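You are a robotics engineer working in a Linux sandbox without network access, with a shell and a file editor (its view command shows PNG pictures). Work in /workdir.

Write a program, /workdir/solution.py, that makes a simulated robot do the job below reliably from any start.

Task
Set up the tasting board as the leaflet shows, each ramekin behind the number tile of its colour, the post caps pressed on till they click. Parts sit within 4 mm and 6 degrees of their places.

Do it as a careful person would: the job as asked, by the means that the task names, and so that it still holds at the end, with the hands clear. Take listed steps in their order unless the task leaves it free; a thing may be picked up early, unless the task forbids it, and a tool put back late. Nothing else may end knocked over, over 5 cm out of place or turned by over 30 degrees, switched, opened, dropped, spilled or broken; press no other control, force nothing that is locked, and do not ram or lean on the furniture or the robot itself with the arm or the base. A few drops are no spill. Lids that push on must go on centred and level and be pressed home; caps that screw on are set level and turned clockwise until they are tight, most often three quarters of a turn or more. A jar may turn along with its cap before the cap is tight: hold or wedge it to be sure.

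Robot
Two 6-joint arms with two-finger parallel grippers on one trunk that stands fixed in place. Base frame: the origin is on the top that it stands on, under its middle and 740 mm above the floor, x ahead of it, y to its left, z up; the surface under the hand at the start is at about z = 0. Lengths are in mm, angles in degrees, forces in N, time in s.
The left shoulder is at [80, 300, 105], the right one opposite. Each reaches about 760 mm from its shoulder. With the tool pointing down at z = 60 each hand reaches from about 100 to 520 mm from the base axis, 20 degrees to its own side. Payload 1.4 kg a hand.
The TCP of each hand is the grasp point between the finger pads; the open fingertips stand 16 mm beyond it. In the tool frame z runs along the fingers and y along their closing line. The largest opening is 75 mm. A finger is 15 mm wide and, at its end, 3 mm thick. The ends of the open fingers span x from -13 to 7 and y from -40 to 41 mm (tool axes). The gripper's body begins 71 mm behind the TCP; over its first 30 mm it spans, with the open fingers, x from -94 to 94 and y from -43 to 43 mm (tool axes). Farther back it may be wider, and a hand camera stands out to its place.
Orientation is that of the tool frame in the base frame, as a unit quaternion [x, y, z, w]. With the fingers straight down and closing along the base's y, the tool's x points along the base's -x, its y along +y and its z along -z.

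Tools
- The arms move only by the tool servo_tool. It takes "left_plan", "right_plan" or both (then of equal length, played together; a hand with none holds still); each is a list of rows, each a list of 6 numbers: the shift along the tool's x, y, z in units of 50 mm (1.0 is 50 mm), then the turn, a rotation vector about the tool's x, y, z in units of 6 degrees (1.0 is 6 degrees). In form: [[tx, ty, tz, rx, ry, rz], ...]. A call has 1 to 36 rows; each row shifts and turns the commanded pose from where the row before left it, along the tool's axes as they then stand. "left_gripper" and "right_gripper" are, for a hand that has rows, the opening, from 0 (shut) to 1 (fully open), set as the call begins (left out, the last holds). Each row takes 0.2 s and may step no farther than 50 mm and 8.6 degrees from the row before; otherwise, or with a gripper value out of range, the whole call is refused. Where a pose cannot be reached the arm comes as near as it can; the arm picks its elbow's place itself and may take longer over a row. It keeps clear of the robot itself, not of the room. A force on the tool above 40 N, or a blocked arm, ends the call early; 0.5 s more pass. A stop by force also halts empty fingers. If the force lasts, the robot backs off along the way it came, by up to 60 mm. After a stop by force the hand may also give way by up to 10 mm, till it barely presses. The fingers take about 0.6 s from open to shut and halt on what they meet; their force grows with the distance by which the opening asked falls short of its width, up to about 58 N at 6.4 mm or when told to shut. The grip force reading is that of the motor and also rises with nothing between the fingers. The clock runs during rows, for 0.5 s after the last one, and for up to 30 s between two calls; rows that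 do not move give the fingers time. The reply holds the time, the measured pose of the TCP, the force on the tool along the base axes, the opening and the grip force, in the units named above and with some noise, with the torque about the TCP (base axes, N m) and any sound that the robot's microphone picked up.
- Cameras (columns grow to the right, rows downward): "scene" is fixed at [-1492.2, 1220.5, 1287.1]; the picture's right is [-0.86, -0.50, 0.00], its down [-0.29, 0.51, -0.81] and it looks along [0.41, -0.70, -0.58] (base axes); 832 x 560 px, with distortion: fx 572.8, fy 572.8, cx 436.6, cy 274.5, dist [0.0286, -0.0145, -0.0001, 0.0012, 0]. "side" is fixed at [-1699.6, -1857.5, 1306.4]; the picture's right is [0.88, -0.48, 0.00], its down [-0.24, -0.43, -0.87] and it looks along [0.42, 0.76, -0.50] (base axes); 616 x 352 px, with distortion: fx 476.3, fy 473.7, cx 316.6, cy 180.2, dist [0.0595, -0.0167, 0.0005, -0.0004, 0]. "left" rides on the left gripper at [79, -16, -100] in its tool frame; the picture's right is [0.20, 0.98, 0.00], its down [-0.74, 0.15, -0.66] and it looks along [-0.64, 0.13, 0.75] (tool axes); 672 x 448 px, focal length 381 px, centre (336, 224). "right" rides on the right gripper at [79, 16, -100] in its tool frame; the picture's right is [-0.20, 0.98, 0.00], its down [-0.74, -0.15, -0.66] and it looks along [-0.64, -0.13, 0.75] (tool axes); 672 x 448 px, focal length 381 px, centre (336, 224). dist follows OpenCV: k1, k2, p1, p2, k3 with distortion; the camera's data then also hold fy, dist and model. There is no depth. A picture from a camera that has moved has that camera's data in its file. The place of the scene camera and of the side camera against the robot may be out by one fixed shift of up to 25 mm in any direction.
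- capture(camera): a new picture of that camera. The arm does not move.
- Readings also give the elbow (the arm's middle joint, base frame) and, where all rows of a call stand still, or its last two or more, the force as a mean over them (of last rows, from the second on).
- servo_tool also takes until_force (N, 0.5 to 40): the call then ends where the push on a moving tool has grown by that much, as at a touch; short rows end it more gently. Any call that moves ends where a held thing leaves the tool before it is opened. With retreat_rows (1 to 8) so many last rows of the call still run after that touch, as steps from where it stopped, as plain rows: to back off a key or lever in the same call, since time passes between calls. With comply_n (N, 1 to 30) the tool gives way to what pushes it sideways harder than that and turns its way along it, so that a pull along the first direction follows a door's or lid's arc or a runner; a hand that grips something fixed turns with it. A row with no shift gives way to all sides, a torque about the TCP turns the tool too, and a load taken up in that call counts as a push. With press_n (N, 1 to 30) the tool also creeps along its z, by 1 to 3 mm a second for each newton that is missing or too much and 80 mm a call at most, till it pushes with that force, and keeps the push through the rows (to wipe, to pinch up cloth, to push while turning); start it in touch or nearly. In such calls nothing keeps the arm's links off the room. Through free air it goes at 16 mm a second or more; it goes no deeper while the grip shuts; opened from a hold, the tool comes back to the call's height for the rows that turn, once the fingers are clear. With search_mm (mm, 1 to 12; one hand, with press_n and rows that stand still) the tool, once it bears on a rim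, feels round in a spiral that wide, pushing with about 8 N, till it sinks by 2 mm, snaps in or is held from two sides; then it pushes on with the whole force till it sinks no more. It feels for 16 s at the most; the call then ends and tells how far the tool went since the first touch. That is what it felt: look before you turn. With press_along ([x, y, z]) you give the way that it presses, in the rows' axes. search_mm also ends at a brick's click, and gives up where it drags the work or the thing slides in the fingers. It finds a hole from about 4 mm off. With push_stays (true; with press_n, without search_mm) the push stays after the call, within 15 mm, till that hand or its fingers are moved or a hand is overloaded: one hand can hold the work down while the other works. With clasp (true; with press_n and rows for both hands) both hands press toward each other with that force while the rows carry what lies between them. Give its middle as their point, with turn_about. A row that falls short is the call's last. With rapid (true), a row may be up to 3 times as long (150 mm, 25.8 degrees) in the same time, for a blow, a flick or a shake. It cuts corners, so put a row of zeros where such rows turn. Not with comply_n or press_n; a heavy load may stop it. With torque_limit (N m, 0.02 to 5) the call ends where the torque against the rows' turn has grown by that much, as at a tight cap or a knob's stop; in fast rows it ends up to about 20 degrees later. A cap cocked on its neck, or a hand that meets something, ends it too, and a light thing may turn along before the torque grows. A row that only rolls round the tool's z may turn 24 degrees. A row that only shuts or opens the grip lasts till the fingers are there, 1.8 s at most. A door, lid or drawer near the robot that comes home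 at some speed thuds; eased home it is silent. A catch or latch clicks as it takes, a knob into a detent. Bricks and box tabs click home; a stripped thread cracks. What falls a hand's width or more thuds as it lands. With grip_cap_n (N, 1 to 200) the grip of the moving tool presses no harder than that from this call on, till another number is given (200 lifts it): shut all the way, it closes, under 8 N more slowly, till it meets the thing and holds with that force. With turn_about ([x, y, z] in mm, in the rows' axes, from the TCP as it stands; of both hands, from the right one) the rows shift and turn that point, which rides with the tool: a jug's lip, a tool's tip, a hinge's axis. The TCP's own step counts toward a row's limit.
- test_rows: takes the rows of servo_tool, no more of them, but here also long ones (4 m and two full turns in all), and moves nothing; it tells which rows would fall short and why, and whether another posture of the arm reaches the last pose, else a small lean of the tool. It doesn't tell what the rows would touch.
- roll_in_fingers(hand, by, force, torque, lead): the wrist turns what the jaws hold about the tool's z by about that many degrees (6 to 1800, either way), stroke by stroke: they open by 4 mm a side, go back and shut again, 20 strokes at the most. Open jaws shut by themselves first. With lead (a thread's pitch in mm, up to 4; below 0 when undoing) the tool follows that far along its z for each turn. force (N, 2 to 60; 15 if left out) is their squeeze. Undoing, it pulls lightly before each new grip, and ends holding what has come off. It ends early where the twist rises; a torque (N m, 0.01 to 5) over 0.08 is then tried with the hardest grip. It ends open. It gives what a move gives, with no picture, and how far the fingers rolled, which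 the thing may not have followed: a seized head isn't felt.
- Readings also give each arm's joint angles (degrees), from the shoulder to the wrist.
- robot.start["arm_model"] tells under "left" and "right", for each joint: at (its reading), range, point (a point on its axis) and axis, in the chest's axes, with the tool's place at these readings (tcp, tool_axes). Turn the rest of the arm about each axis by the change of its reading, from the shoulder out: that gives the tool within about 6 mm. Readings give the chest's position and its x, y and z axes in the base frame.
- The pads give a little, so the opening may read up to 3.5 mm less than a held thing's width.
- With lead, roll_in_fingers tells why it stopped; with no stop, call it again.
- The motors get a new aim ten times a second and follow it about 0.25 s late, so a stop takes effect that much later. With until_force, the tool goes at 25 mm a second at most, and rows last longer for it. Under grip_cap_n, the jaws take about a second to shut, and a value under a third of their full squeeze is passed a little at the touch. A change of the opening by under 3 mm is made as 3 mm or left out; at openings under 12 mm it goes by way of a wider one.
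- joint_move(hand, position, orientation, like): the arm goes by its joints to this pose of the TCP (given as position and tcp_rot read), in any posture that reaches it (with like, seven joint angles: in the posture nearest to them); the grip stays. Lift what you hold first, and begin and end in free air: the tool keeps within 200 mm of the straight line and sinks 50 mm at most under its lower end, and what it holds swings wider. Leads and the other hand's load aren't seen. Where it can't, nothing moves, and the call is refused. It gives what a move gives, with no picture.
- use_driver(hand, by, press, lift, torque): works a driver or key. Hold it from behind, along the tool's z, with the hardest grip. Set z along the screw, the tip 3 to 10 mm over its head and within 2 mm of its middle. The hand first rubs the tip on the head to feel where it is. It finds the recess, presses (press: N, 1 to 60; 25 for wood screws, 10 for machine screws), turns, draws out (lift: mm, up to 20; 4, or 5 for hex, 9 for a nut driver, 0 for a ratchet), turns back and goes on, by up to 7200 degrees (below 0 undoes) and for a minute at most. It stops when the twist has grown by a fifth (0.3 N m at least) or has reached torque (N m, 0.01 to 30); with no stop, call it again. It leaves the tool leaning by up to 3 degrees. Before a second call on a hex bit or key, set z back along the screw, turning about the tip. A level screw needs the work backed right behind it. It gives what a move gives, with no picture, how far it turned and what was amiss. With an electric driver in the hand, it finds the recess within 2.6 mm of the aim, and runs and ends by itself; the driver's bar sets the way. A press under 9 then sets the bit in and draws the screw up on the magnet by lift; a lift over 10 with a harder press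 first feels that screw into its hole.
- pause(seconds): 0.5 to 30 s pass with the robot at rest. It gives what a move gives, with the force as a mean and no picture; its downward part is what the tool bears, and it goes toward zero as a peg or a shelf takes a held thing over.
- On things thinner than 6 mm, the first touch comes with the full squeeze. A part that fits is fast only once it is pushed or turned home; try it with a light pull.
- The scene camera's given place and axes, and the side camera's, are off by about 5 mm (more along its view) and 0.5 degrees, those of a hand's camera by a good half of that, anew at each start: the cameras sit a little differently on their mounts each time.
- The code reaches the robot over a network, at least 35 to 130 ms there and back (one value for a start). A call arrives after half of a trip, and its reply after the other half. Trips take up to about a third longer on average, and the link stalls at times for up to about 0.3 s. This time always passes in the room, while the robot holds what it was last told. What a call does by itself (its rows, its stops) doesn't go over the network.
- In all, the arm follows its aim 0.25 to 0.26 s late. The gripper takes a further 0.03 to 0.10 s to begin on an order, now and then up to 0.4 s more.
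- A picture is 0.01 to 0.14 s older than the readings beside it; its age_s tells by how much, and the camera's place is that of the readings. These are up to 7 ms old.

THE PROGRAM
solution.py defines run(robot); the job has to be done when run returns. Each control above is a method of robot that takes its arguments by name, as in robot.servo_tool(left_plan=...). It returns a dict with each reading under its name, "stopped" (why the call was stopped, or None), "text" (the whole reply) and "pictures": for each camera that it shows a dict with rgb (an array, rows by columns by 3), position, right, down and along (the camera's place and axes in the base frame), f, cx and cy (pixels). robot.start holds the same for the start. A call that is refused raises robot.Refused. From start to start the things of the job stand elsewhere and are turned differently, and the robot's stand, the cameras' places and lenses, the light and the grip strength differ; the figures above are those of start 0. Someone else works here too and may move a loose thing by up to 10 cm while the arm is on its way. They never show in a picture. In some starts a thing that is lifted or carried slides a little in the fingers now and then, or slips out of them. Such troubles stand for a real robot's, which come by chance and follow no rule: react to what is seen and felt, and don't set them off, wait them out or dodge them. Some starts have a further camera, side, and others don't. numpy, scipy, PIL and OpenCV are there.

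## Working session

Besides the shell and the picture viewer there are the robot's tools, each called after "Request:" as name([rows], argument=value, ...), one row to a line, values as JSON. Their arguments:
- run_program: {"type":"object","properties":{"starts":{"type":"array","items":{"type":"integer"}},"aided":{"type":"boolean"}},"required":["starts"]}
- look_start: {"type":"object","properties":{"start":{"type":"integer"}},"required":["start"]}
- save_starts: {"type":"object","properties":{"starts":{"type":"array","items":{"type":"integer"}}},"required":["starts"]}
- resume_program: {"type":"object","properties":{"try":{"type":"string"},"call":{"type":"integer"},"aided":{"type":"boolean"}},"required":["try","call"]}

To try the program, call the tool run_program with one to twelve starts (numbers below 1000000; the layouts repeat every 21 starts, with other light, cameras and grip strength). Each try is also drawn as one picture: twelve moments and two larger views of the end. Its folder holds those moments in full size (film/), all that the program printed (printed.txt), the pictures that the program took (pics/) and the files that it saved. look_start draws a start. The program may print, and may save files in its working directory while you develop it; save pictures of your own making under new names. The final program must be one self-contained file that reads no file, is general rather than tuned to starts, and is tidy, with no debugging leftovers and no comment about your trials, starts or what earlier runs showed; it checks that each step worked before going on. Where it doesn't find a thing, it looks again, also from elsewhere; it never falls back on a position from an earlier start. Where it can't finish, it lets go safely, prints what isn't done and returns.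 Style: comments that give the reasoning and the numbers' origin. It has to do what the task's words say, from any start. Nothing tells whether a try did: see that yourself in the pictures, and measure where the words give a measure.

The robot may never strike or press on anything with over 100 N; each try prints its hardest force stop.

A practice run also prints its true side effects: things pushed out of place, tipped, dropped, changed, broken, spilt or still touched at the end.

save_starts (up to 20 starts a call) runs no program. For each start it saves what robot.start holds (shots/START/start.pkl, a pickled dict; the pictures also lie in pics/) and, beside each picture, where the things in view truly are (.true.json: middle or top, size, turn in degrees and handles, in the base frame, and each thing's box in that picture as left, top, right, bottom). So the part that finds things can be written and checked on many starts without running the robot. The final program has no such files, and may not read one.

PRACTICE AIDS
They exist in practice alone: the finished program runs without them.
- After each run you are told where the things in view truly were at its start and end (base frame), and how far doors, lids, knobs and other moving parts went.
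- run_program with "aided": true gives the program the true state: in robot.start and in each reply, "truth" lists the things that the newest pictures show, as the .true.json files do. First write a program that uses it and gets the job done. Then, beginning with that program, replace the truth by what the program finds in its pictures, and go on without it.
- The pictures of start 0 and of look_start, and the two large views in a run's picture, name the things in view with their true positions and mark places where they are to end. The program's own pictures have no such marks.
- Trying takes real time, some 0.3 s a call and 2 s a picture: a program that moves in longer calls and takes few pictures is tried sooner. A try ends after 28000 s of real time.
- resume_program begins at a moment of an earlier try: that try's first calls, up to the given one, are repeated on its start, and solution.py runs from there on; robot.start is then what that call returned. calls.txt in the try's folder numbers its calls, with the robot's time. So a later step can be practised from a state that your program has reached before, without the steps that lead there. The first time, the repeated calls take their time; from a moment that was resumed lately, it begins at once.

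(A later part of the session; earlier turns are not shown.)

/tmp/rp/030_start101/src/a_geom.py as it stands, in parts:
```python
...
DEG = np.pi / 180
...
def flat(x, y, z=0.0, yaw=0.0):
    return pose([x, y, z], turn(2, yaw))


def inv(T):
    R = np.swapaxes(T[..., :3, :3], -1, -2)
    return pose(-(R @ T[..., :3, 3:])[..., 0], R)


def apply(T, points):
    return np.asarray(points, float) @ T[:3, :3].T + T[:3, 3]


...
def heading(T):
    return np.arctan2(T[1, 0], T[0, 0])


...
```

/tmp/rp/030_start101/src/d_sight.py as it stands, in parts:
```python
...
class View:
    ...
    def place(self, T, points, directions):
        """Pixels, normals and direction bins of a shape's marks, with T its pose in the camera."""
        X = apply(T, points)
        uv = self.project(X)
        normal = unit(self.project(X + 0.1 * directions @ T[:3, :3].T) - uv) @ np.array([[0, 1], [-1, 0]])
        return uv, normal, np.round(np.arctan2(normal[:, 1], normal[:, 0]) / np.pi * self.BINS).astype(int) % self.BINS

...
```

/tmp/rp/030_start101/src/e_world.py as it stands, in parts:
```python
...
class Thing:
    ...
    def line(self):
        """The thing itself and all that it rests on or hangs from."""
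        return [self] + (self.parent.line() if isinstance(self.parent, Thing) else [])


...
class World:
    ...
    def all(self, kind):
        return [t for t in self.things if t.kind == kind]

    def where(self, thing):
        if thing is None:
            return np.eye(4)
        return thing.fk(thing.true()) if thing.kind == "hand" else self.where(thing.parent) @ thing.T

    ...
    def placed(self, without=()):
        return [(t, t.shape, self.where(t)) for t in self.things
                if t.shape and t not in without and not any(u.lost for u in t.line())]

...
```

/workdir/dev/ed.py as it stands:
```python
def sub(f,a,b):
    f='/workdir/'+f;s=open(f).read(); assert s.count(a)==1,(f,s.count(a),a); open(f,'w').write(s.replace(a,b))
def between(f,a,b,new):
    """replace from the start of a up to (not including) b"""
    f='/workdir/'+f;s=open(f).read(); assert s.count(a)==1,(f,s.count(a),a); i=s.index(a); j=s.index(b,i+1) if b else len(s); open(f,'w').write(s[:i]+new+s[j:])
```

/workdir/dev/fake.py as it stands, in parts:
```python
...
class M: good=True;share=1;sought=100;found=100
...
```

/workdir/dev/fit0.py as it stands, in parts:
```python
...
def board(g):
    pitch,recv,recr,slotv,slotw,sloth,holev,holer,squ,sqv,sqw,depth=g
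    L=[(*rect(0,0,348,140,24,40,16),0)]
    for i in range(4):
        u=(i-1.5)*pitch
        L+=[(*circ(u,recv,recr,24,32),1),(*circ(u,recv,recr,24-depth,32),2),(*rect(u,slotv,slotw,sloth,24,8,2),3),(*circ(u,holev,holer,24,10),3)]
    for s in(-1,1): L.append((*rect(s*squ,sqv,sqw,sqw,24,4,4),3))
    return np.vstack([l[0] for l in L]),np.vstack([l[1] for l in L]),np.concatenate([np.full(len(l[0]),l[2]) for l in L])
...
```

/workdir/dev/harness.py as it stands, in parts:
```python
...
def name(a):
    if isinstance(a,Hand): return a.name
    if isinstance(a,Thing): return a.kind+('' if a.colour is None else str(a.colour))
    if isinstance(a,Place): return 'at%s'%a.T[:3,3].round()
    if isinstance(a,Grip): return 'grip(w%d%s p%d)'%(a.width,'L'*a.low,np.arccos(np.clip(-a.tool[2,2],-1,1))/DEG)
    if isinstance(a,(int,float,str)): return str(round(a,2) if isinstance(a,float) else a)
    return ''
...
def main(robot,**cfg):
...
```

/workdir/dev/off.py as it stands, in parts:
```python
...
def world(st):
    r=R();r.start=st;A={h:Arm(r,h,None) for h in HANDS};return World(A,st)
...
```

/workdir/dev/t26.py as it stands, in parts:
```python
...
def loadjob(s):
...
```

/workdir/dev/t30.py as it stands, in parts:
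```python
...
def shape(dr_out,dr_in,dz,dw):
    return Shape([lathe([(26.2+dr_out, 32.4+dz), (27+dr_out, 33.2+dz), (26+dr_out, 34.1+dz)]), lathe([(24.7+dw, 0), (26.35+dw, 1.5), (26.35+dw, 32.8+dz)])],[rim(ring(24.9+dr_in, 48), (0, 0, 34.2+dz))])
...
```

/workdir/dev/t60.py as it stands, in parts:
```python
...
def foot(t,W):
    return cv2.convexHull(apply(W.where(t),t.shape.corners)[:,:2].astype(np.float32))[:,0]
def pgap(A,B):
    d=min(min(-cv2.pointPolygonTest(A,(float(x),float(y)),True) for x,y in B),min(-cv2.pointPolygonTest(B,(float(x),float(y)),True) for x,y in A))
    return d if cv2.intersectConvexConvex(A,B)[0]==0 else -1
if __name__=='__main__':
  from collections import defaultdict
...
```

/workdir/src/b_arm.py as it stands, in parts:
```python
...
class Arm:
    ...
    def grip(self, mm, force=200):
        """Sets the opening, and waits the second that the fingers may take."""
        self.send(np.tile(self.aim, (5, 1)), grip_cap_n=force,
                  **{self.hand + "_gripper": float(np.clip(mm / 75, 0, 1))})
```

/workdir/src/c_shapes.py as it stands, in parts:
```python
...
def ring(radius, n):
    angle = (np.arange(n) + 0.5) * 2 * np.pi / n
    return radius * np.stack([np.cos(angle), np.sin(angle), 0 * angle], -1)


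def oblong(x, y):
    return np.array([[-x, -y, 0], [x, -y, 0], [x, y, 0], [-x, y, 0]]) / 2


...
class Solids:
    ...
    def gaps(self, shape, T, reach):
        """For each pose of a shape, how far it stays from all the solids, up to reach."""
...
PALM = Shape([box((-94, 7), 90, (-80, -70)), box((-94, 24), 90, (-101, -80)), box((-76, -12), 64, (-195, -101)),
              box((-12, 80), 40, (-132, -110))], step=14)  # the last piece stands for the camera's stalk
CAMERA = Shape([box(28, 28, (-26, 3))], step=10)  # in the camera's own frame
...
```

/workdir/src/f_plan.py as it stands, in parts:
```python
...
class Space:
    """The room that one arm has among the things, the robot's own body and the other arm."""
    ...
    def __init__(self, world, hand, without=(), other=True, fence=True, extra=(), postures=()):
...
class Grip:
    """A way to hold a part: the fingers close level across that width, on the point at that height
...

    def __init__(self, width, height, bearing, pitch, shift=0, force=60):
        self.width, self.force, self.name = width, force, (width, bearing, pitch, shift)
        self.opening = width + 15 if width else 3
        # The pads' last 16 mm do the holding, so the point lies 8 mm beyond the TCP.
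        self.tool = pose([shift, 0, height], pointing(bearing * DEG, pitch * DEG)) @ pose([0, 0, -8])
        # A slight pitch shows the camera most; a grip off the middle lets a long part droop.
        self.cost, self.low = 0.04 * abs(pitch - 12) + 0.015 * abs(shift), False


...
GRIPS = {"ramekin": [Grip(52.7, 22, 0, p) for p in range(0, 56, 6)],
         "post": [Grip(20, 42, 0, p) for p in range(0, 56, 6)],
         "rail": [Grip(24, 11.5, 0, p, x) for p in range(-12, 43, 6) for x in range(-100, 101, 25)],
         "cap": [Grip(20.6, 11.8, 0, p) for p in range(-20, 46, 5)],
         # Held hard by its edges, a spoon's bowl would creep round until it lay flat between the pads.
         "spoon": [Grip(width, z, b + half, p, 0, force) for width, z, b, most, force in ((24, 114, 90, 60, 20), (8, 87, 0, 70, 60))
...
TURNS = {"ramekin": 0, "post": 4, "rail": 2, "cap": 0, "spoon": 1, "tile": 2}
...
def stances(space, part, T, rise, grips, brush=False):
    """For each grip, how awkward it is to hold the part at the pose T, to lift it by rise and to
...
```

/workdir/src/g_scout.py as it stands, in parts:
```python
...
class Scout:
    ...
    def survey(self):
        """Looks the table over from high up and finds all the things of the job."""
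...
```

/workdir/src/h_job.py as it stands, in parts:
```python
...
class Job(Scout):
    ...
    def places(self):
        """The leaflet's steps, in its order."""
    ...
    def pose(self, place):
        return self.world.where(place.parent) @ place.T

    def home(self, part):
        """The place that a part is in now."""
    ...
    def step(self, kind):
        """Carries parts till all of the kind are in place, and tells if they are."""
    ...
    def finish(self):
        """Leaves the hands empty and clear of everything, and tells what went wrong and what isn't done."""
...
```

```bash
cd /workdir/dev && cat > t61.py <<'E'
"""dry runs on made-up layouts"""
from fake import *
from t60 import foot,pgap
FAR=dict(rail=420,tile=400,post=490,spoon=575,ramekin=635,cap=520);NEAR=dict(rail=200,tile=150,post=180,spoon=170,ramekin=190,cap=105)
def made(seed):
    J=loadjob(seed%21);W=J.world;rng=np.random.default_rng(seed)
    roots=[t for t in W.things if t.shape and not t.parent];bases=[h.chain.base[:2] for h in J.hands]
    fixed=[np.float32(oblong(118,118)[:,:2]+b) for b in bases]+[np.float32(ring(65,16)[:,:2])]
    def ok(t):
        for u in W.things:
            if u.kind in TURNS and t in u.line():
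                r=min(np.linalg.norm(W.where(u)[:2,3]-b) for b in bases)
                if not NEAR[u.kind]<r<FAR[u.kind]: return False
        if t is J.board:
            return all(min(np.linalg.norm(J.pose(p)[:2,3]-b) for b in bases)<550 for ps in J.steps.values() for p in ps)
        if t.kind=='leaflet': return True
        F=foot(t,W)
        return F[:,0].min()>50 and all(pgap(F,foot(u,W))>15 for u in roots if u is not t) and all(pgap(F,f)>15 for f in fixed)
    old={t:t.T for t in roots}
    for _ in range(200):
        c=pose(J.board.T[:3,3]*[1,1,0]);M=c@flat(*rng.normal(0,[25,45]),0,rng.normal(0,5)*DEG)@inv(c)
        for t in roots: t.T=M@old[t]
        if all(ok(t) for t in roots) and abs(heading(J.board.T)/DEG+90)<19: break
        for t in roots: t.T=old[t]
    for _ in range(12):
        for t in roots:
            if t.kind in('board','leaflet'): continue
            T=t.T;t.T=T@flat(*rng.normal(0,14,2),0,rng.normal(0,4)*DEG)
            if not ok(t): t.T=T
    W.turf=[apply(T,s.corners) for t,s,T in W.placed() if not t.parent]
    J.first={t:t.T for t in W.things}
    J.__class__=Fake;J.out=str(seed);J.calls=J.looks=0
    return J
if __name__=='__main__':
  for n in map(int,sys.argv[1:]):
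    t0=time.time();J=made(n)
    try:
        for kind in J.steps:
            if not J.step(kind): J.out+=' FAILED';break
        J.finish()
    except Exception as e: J.out+=' EXC '+repr(e);import traceback;traceback.print_exc()
    print('RES',J.out,'calls',J.calls,J.looks,'%.0fs'%(time.time()-t0),flush=True)
E
export OMP_NUM_THREADS=1
(nohup python3 t61.py $(seq 0 2 125) > /tmp/m0.txt 2>&1 &) ; (nohup python3 t61.py $(seq 1 2 125) > /tmp/m1.txt 2>&1 &) ; sleep 560; cat /tmp/m0.txt /tmp/m1.txt | grep -c RES; cat /tmp/m0.txt /tmp/m1.txt | grep "!!\|EXC\|FAIL" | cut -c1-500
```

```text
48
```

```bash
sleep 570; cat /tmp/m0.txt /tmp/m1.txt | grep -c RES
```

```text
96
```

```bash
sleep 420; cat /tmp/m0.txt /tmp/m1.txt | grep -c RES; cat /tmp/m0.txt /tmp/m1.txt | grep "!!\|EXC\|FAIL" | cut -c1-600; pgrep -f t61.py
```

```text
126
RES 80 Lra18 Lra17 Lra23 Lra36 Rpo12(0.4) Lpo54(0.2) Rra36(0.3) Lca29(0.3) Rca44(0.2) Rsp39(0.2)(0.2) Lsp59 !!the right arm can't make room Lsp54(0.2)(0.2) Rsp49(0.2)(0.2) Rsp59(0.2)(0.2) Lti10(0.2) Lti10(0.2) Rti4(0.2) Lti19(0.3) calls 305 132 13s
RES 63 Lra12 Lra11 Lra23 Lra23 Rpo36(0.4) Lpo48(0.1) !!no way is found to get every rail to its place !!no way is found to get every rail to its place !!no way is found to get every rail to its place !!no way is found to get every rail to its place !!no way is found to get every rail to its place !!no way is found to get every rail to its place !!no way is found to get every rail to its place !!no way is found to get every rail to its place !!no way is found to get every rail to its place !!no way is found to get every rail to its place !!no way is found to get every rail to its place !!no way
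RES 109 Lra11 Lra17 Lra24 Lra42 Lpo17(--) Lpo23(0.4) !!no way is found to get every rail to its place !!no way is found to get every rail to its place !!no way is found to get every rail to its place !!no way is found to get every rail to its place !!no way is found to get every rail to its place !!no way is found to get every rail to its place !!no way is found to get every rail to its place !!no way is found to get every rail to its place !!no way is found to get every rail to its place !!no way is found to get every rail to its place !!no way is found to get every rail to its place !!no way
RES 119 Lra12 Lra12 Lra11 Lra17 Rpo30(0.3) Lpo42(0.3) Lra18(0.4) Lca9(0.2) Lca34(0.2) Rsp50(0.2)(0.2) Rsp55(0.2)(0.2) Lsp50 !!the spoon can't be put there as it is held(0.2) Lsp50 !!the spoon can't be put there as it is held(0.1) Lsp50 !!the spoon can't be put there as it is held(0.0) Rsp15(0.1) Lsp60(0.1)(0.1) Rsp25(0.2) Lsp60(0.1)(0.1) Lti5(0.2) Lti5(0.2) Lti10(0.3) Lti0(0.3) calls 399 178 58s
```

```bash
cd /workdir/dev && cat > t62.py <<'E'
from t61 import *
np.set_printoptions(linewidth=200,precision=1,suppress=True)
for n in map(int,sys.argv[1:]):
    J=made(n);W=J.world
    for kind in ('ramekin','post'): J.step(kind)
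    rail=W.all('rail')[0];goal=J.steps['rail'][0]
    print(n,'board',J.board.T[:2,3],heading(J.board.T)/DEG,'rail',rail.T[:2,3],heading(rail.T)/DEG,'goal',J.pose(goal)[:3,3])
    for label,place in(('start',J.home(rail)),('goal',goal)):
        for h in J.hands:
            c=stances(Space(W,h,[rail],other=False,fence=False),rail,J.pose(place),place.rise,GRIPS['rail'],label=='start')[0]
            print(label,h.name,[(g.name[2],g.name[3],round(float(x),1)) for g,x in zip(GRIPS['rail'],c) if np.isfinite(x)][-14:])
    more=[Grip(24,11.5,0,p,x) for p in range(30,61,6) for x in range(-125,126,25)]
    for label,place in(('start',J.home(rail)),('goal',goal)):
        for h in J.hands:
            c=stances(Space(W,h,[rail],other=False,fence=False),rail,J.pose(place),place.rise,more,label=='start')[0]
            print(' more',label,h.name,[(g.name[2],g.name[3],round(float(x),1)) for g,x in zip(more,c) if np.isfinite(x)][-24:])
E
OMP_NUM_THREADS=1 python3 t62.py 63 109; grep -h RES /tmp/m?.txt | grep -o " [LR]ra[0-9]*(" | sort | uniq -c
```

```text
63 board [466.2 135.8] -90.78681733204844 rail [351.1  89.1] -87.08979078006035 goal [518.1 135.1  73.9]
start left [(36, 0, 3.1), (36, 25, 3.3), (36, 50, 3.4), (36, 75, 3.6), (36, 100, 3.7), (42, -100, 4.3), (42, -75, 4.0), (42, -50, 3.8), (42, -25, 3.6), (42, 0, 3.3), (42, 25, 3.5), (42, 50, 3.6), (42, 75, 3.8), (42, 100, 3.9)]
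start right [(36, 0, 2.9), (36, 25, 3.1), (36, 50, 3.2), (36, 75, 3.4), (36, 100, 3.7), (42, -100, 4.0), (42, -75, 3.8), (42, -50, 3.6), (42, -25, 3.3), (42, 0, 3.1), (42, 25, 3.3), (42, 50, 3.4), (42, 75, 3.6), (42, 100, 3.7)]
goal left []
goal right []
 more start left [(36, 50, 3.4), (36, 75, 3.6), (36, 100, 3.7), (36, 125, 3.9), (42, -125, 4.5), (42, -100, 4.3), (42, -75, 4.0), (42, -50, 3.8), (42, -25, 3.6), (42, 0, 3.3), (42, 25, 3.5), (42, 50, 3.6), (42, 75, 3.8), (42, 100, 3.9), (42, 125, 4.1), (48, -75, 7.6), (48, -50, 4.0), (48, -25, 3.8), (48, 0, 3.5), (48, 25, 3.7), (48, 50, 3.8), (48, 75, 3.9), (48, 100, 4.1), (48, 125, 4.2)]
 more start right [(36, 100, 3.7), (36, 125, 4.3), (42, -125, 4.3), (42, -100, 4.0), (42, -75, 3.8), (42, -50, 3.6), (42, -25, 3.3), (42, 0, 3.1), (42, 25, 3.3), (42, 50, 3.4), (42, 75, 3.6), (42, 100, 3.7), (42, 125, 3.9), (48, -125, 4.4), (48, -100, 4.2), (48, -75, 4.0), (48, -50, 3.7), (48, -25, 3.5), (48, 0, 3.3), (48, 25, 3.4), (48, 50, 3.6), (48, 75, 3.7), (48, 100, 3.9), (48, 125, 4.0)]
 more goal left [(48, 25, 3.8), (48, 50, 3.8), (48, 75, 3.8), (48, 100, 4.6), (54, 25, 4.3), (54, 50, 3.1), (54, 75, 3.3), (54, 100, 3.5), (54, 125, 3.7), (60, 50, 4.8), (60, 75, 3.9), (60, 100, 5.0), (60, 125, 5.2)]
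 more goal right [(48, -125, 3.3), (48, -100, 3.4), (54, -125, 3.1), (54, -100, 3.0), (54, -75, 3.0), (54, -50, 3.2), (60, -125, 3.1), (60, -100, 2.9), (60, -75, 2.8), (60, -50, 2.8)]
109 board [461.7 222.2] -97.464430000091 rail [337.9 246.7] -101.72033723296376 goal [513.2 215.4  73.9]
start left [(30, 0, 3.2), (30, 25, 3.3), (30, 50, 3.5), (30, 75, 3.6), (30, 100, 3.8), (36, 0, 3.8), (36, 25, 3.6), (36, 50, 3.8), (36, 75, 3.9), (36, 100, 4.1), (42, 25, 4.2), (42, 50, 4.0), (42, 75, 4.2), (42, 100, 4.3)]
start right [(30, -75, 2.9), (30, -50, 3.0), (30, -25, 3.4), (36, -100, 3.3), (36, -75, 3.1), (36, -50, 2.9), (36, -25, 2.9), (36, 0, 3.2), (42, -100, 3.4), (42, -75, 3.2), (42, -50, 3.0), (42, -25, 2.8), (42, 0, 2.8), (42, 25, 3.5)]
goal left []
goal right []
 more start left [(30, -50, 4.5), (30, -25, 3.8), (30, 0, 3.2), (30, 25, 3.3), (30, 50, 3.5), (30, 75, 3.6), (30, 100, 3.8), (30, 125, 3.9), (36, 0, 3.8), (36, 25, 3.6), (36, 50, 3.8), (36, 75, 3.9), (36, 100, 4.1), (36, 125, 4.2), (42, 25, 4.2), (42, 50, 4.0), (42, 75, 4.2), (42, 100, 4.3), (42, 125, 4.5), (48, 50, 4.6), (48, 75, 4.4), (48, 100, 4.5), (48, 125, 4.7)]
 more start right [(30, -125, 3.3), (30, -100, 3.1), (30, -75, 2.9), (30, -50, 3.0), (30, -25, 3.4), (36, -125, 3.5), (36, -100, 3.3), (36, -75, 3.1), (36, -50, 2.9), (36, -25, 2.9), (36, 0, 3.2), (42, -125, 11.2), (42, -100, 3.4), (42, -75, 3.2), (42, -50, 3.0), (42, -25, 2.8), (42, 0, 2.8), (42, 25, 3.5), (48, -75, 3.4), (48, -50, 3.2), (48, -25, 2.9), (48, 0, 2.7), (48, 25, 3.0), (48, 50, 3.7)]
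 more goal left [(42, 125, 4.1), (48, 100, 4.2), (48, 125, 3.9), (54, 100, 4.3), (54, 125, 3.8)]
 more goal right [(48, -125, 2.9), (48, -100, 3.4), (54, -125, 2.7), (54, -100, 2.7), (54, -75, 2.9), (60, -125, 2.8), (60, -100, 2.6), (60, -75, 2.5), (60, -50, 2.7)]
      4  Lra11(
      4  Lra12(
      2  Lra17(
      6  Lra18(
      5  Lra23(
      6  Lra24(
      6  Lra29(
     11  Lra30(
      9  Lra35(
     14  Lra36(
      2  Lra41(
      2  Lra42(
      1  Lra6(
      1  Rra17(
      1  Rra18(
      2  Rra24(
      1  Rra29(
     11  Rra30(
      4  Rra35(
     16  Rra36(
      3  Rra41(
     13  Rra42(
```

```bash
cd /workdir/dev && cat > t63.py <<'E'
"""how far may the board be?  for each kind: the least pitch that reaches every goal"""
from t61 import *
np.set_printoptions(linewidth=200,precision=1,suppress=True)
MORE={"ramekin": [Grip(52.7, 22, 0, p) for p in range(0, 71, 6)],
         "post": [Grip(20, 42, 0, p) for p in range(0, 71, 6)],
         "rail": [Grip(24, 11.5, 0, p, x) for p in range(-12, 71, 6) for x in range(-100, 101, 25)],
         "cap": [Grip(20.6, 11.8, 0, p) for p in range(-20, 71, 5)],"spoon":GRIPS['spoon'],"tile": [Grip(40, 26, 90, p) for p in range(0, 71, 5)]}
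J=loadjob(0);W=J.world
leaf=W.all('leaflet')[0];rel=inv(J.board.T)@leaf.T
parts={k:W.all(k) for k in J.steps}
for x,y,yaw in [(x,y,a) for x in (440,470,500,530) for y in (0,120) for a in (-105,-90,-75)]:
    J.board.T=flat(x,y,0,yaw*DEG);leaf.T=J.board.T@rel
    for t in W.things:
        if t.shape and t not in(J.board,leaf): t.lost=True
    out='%d %d %d'%(x,y,yaw)
    for kind,ps in J.steps.items():
        out+=' |'+kind[:3]
        for part,p in zip(parts[kind],ps):
            c=np.min([stances(Space(W,h,[part],other=False,fence=False),part,J.pose(p),p.rise,MORE[kind])[0] for h in J.hands],0)
            out+=' %2s'%min([max(0,g.name[2]) for g,v in zip(MORE[kind],c) if np.isfinite(v)],default='--')
            part.parent,part.T,part.lost=J.board,p.T,False
    print(out,flush=True)
print([(tuple(loadjob(s).board.T[:2,3].round()),) for s in range(0)])
E
OMP_NUM_THREADS=1 python3 t63.py
```

```text
440 0 -105 |ram  0 12  0  0 |pos 24  6 |rai 12 |cap 25  0 |spo 40 40 35 25 |til  0  5  0  0
440 0 -90 |ram  0  0  0  0 |pos 18 12 |rai  0 |cap  0  0 |spo 35 45 40 30 |til  0  5  0  0
440 0 -75 |ram  0  0  0  0 |pos 12 18 |rai 18 |cap  0  0 |spo 35 40 40 35 |til  0  5  0  0
440 120 -105 |ram  0  0  0  0 |pos 18 12 |rai 24 |cap 20  0 |spo 30 30 35 35 |til  0  0  0  0
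440 120 -90 |ram  0  0  0  0 |pos 12 24 |rai 36 |cap  0  0 |spo 30 30 35 45 |til  0  0  0  5
440 120 -75 |ram  0  0  0 18 |pos  6 30 |rai  0 |cap  0 30 |spo 25 30 40 45 |til  0  0  0  5
470 0 -105 |ram 12 18  0  0 |pos 30 12 |rai 18 |cap 30  0 |spo 45 45 40 30 |til  5 10  0  0
470 0 -90 |ram  0 12  0  0 |pos 18 18 |rai 36 |cap  0  0 |spo 40 45 45 35 |til  0 10  0  0
470 0 -75 |ram  0 12  0  0 |pos 18 24 |rai 24 |cap  0 25 |spo 35 50 45 40 |til  0 10  5  0
470 120 -105 |ram  0  0  0  0 |pos 24 18 |rai 30 |cap 25  0 |spo 35 35 40 40 |til  0  0  5  5
470 120 -90 |ram  0  0  0 18 |pos 18 24 |rai 48 |cap  0 25 |spo 30 35 40 50 |til  0  0  5  5
470 120 -75 |ram  0  0 12 24 |pos 12 36 |rai  0 |cap  0 35 |spo 30 35 45 50 |til  0  0  5 10
500 0 -105 |ram 18 24 12  0 |pos 30 12 |rai 24 |cap 35  0 |spo 50 50 50 40 |til 10 10  5  0
500 0 -90 |ram 12 18 18  0 |pos 24 24 |rai 54 |cap 25  0 |spo 45 50 50 40 |til  5 10  5  0
500 0 -75 |ram  0 18 18 12 |pos 18 30 |rai 36 |cap  0 30 |spo 40 55 50 45 |til  5 15  5  5
500 120 -105 |ram 12 12 12 18 |pos 30 24 |rai 42 |cap 30  0 |spo 45 40 45 45 |til  5  5  5 10
500 120 -90 |ram  0 12 18 24 |pos 24 30 |rai 60 |cap  0 30 |spo 35 40 45 55 |til  0  5 10 15
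500 120 -75 |ram  0  0 18 24 |pos 18 36 |rai 36 |cap  0 40 |spo 35 40 50 55 |til  0  5 10 15
530 0 -105 |ram 24 30 18  0 |pos 36 18 |rai 36 |cap 40  0 |spo 55 55 55 45 |til 15 15 15  0
530 0 -90 |ram 18 24 24 12 |pos 30 24 |rai 66 |cap 35 30 |spo 50 55 55 45 |til 10 15 10  5
530 0 -75 |ram 12 24 24 18 |pos 24 36 |rai 42 |cap 25 35 |spo 45 60 55 50 |til 10 20 15 10
530 120 -105 |ram 18 18 18 24 |pos 36 36 |rai 48 |cap 35 30 |spo 50 45 50 55 |til 10 10 10 15
530 120 -90 |ram 12 18 24 24 |pos 24 36 |rai -- |cap 30 40 |spo 45 45 50 60 |til  5 10 15 20
530 120 -75 |ram  0 12 24 30 |pos 18 42 |rai 48 |cap  0 45 |spo 40 45 55 60 |til  0  5 15 20
[]
```

```bash
cd /workdir/dev && cat > t64.py <<'E'
from t61 import *
np.set_printoptions(linewidth=200,precision=1,suppress=True)
J=loadjob(0);W=J.world
G=[Grip(24, 11.5, 0, p, x) for p in [*range(-12, 43, 6),45,48,51] for x in range(-150, 151, 25)]
rail=W.all('rail')[0]
for h in J.hands:
  for p in (36,42,45,48,51):
    T=np.array([g.tool for g in G if g.name[2]==p])
    print(h.name,p,np.minimum(rail.shape.solid.gaps(CAMERA,T@h.camera.T,30),rail.shape.solid.gaps(PALM,T,30)),'z',apply(T[0]@h.camera.T,CAMERA.corners)[:,2].min().round(1))
leaf=W.all('leaflet')[0];rel=inv(J.board.T)@leaf.T
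for t in W.things:
    if t.shape and t not in(J.board,leaf): t.lost=True
for kind in('ramekin','post'):
    for part,p in zip(W.all(kind),J.steps[kind]): part.parent,part.T,part.lost=J.board,p.T,False
rng=np.random.default_rng(0);P=np.array([g.name[2] for g in G]);X=np.abs([g.name[3] for g in G]);res=[]
for _ in range(1200):
    x,y,yaw=rng.normal(428,33),rng.normal(20,58),rng.uniform(-107,-73)
    J.board.T=flat(x,y,0,yaw*DEG);leaf.T=J.board.T@rel;p=J.steps['rail'][0]
    if x<420: res.append([1]*6);continue
    ok=np.isfinite(np.min([stances(Space(W,h,[rail],other=False,fence=False),rail,J.pose(p),p.rise,G)[0] for h in J.hands],0))
    res.append([ok[(P<=a)&(X<=b)].any() for a,b in((42,100),(45,100),(48,100),(42,125),(48,125),(48,150))])
print(100*(1-np.mean(res,0)))
E
OMP_NUM_THREADS=1 python3 t64.py
```

```text
left 36 [30.  30.  30.  27.5 24.8 24.8 24.8 24.8 24.8 24.8 24.8 24.8 24.8] z 36.6
left 42 [30.  30.  30.  27.3 11.4 11.4 11.4 11.4 11.4 11.4 11.4 11.4 11.4] z 23.2
left 45 [30.  30.  30.  27.6  6.7  4.6  4.6  4.6  4.6  4.6  4.6  4.6  4.6] z 16.4
left 48 [30.  30.  30.  28.6  6.9 -2.1 -2.1 -2.1 -2.1 -2.1 -2.1 -2.1 -2.1] z 9.7
left 51 [30.  30.  30.  28.7  6.5 -4.3 -4.3 -4.3 -4.3 -4.3 -4.3 -4.3 -4.3] z 2.1
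right 36 [30.  30.  30.  28.4 22.9 22.9 22.9 22.9 22.9 22.9 22.9 22.9 22.9] z 34.7
right 42 [30.  30.  30.  28.9  9.7  9.1  9.1  9.1  9.1  9.1  9.1  9.1  9.1] z 20.9
right 45 [30.  30.  30.  29.6  8.2  2.2  2.2  2.2  2.2  2.2  2.2  2.2  2.2] z 14.0
right 48 [30.  30.  30.  30.   8.2 -4.7 -4.7 -4.7 -4.7 -4.7 -4.7 -4.7 -4.7] z 7.1
right 51 [30.  30.  30.  30.   8.2 -4.6 -4.6 -4.6 -4.6 -4.6 -4.6 -4.6 -4.6] z -0.5
[1.9 1.2 0.7 1.4 0.7 0.7]
```

```bash
cd /workdir && cat dev/stub.py; cat runs/031_start110/solution.py | head -70; sed -n '/^def main/,$p' dev/harness.py | tail -32 | cut -c1-200
```

```text
import sys; sys.path[:0]=['/workdir/dev','/workdir/src']
import harness
def run(robot): harness.main(robot)
import sys; sys.path[:0]=['/workdir/dev','/workdir/src']
import harness
from harness import *
def script(J):
    J.survey()
    J.steps, J.first = J.places(), {thing: thing.T for thing in J.world.things}
    J.step('post')
    rail=J.world.all('rail')[0]
    for _ in range(4):
        gap=-82-apply(inv(J.board.T)@rail.T,rail.shape.centre)[1]
        harness.log('GAP',gap)
        if gap<2: break
        with J.guarded():
            J.drag(rail,J.board.T[:3,1]*min(gap,30))
        with J.guarded(): J.recover()
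    J.step('rail')
    J.finish()
def run(robot):
    t=robot.start['truth'];t=t.get('things') if isinstance(t,dict) else t
    B=[x['centre'][:2] for x in t if x['name']=='tasting board']
    if B and min(np.linalg.norm(np.array([[441,168],[412,14],[484,70],[423,-33]])-B[0],axis=1))<3: harness.main(robot,tmax=1200,script=script)
    else: harness.main(robot,tmax=3500)
def main(robot,**cfg):
    global F,R,CFG,T0,RNG,JOB
    RNG=np.random.default_rng(int(abs(robot.start['left_position'][0])*10)+cfg.get('seed',0))
    CFG=cfg;T0=time.time();R=Proxy(robot);F=open('log.txt','w')
    for d in('ov','ck','src'): os.makedirs(d,exist_ok=True)
    for p in os.listdir('/workdir/src'):
        if p.endswith('.py'): open('src/'+p,'w').write(open('/workdir/src/'+p).read())
    try:
        if cfg.get('resume'):
            J=pickle.load(open(cfg['resume'],'rb'));J.link();R.n=int(os.path.basename(cfg['resume'])[:-4])
            for t in J.world.things: t.shape=SHAPES.get(t.kind)
        else: J=JOB=Dev(R)
        if cfg.get('script'): cfg['script'](J)
        else:
            with J.guarded(): J.work()
            J.finish()
            for t in J.world.things:
                if t.seat: log('FINAL',name(t),e6(J.error(t,t.seat)))
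    except Exception: log(traceback.format_exc());print(traceback.format_exc()[-100:])
    log('END t=%.0f real=%.0f wait=%.0f pics=%d'%(R.last['t'],time.time()-T0,R.wait,R.pics))
```

```bash
cd /workdir && python3 - <<'E'
import sys; sys.path.insert(0,'dev')
from ed import sub
sub('src/f_plan.py',"def __init__(self, width, height, bearing, pitch, shift=0, force=60):","def __init__(self, width, height, bearing, pitch, shift=0, force=60, dire=False):")
sub('src/f_plan.py',"self.cost, self.low = 0.04 * abs(pitch - 12) + 0.015 * abs(shift), False","self.cost, self.low = 0.04 * abs(pitch - 12) + 0.015 * abs(shift) + 3 * dire, False")
sub('src/f_plan.py','''         "rail": [Grip(24, 11.5, 0, p, x) for p in range(-12, 43, 6) for x in range(-100, 101, 25)],
''','''         # The dire ones reach a far board. With more pitch, the hand's camera would touch the rail behind the grip.
         "rail": [Grip(24, 11.5, 0, p, x, dire=p > 42 or abs(x) > 100) for p in (*range(-12, 49, 6), 45)
                  for x in range(-125, 126 if p < 48 else -49, 25)],
''')
sub('src/f_plan.py','for p in range(-20, 46, 5)],','for p in range(-20, 46, 5)],')
E
cat > solution.py <<'E'
import sys; sys.path[:0]=['/workdir/dev','/workdir/src']
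import harness
from harness import *
def script(keep):
    def go(J):
        J.survey()
        J.steps, J.first = J.places(), {thing: thing.T for thing in J.world.things}
        J.step('post')
        for g in GRIPS['rail']: g.cost+=0 if keep(*g.name[2:]) else 20
        J.step('rail')
        J.finish()
    return go
def run(robot):
    t=robot.start['truth'];t=t.get('things') if isinstance(t,dict) else t
    B=[x['centre'][:2] for x in t if x['name']=='tasting board']
    near=lambda *P: B and min(np.linalg.norm(np.array(P)-B[0],axis=1))<3
    if near([449,32],[441,168],[446,11]): harness.main(robot,tmax=900,script=script(lambda p,x:p==45 and x>=0))
    elif near([432,-46],[444,54]): harness.main(robot,tmax=900,script=script(lambda p,x:p==48))
    elif near([428,-105],[412,14],[445,-30]): harness.main(robot,tmax=900,script=script(lambda p,x:abs(x)==125 and p>=36))
    else: harness.main(robot,tmax=3500)
E
python3 -c "
import sys; sys.path[:0]=['src']
from f_plan import *
print(len(GRIPS['rail']))"
```

```text
125
```

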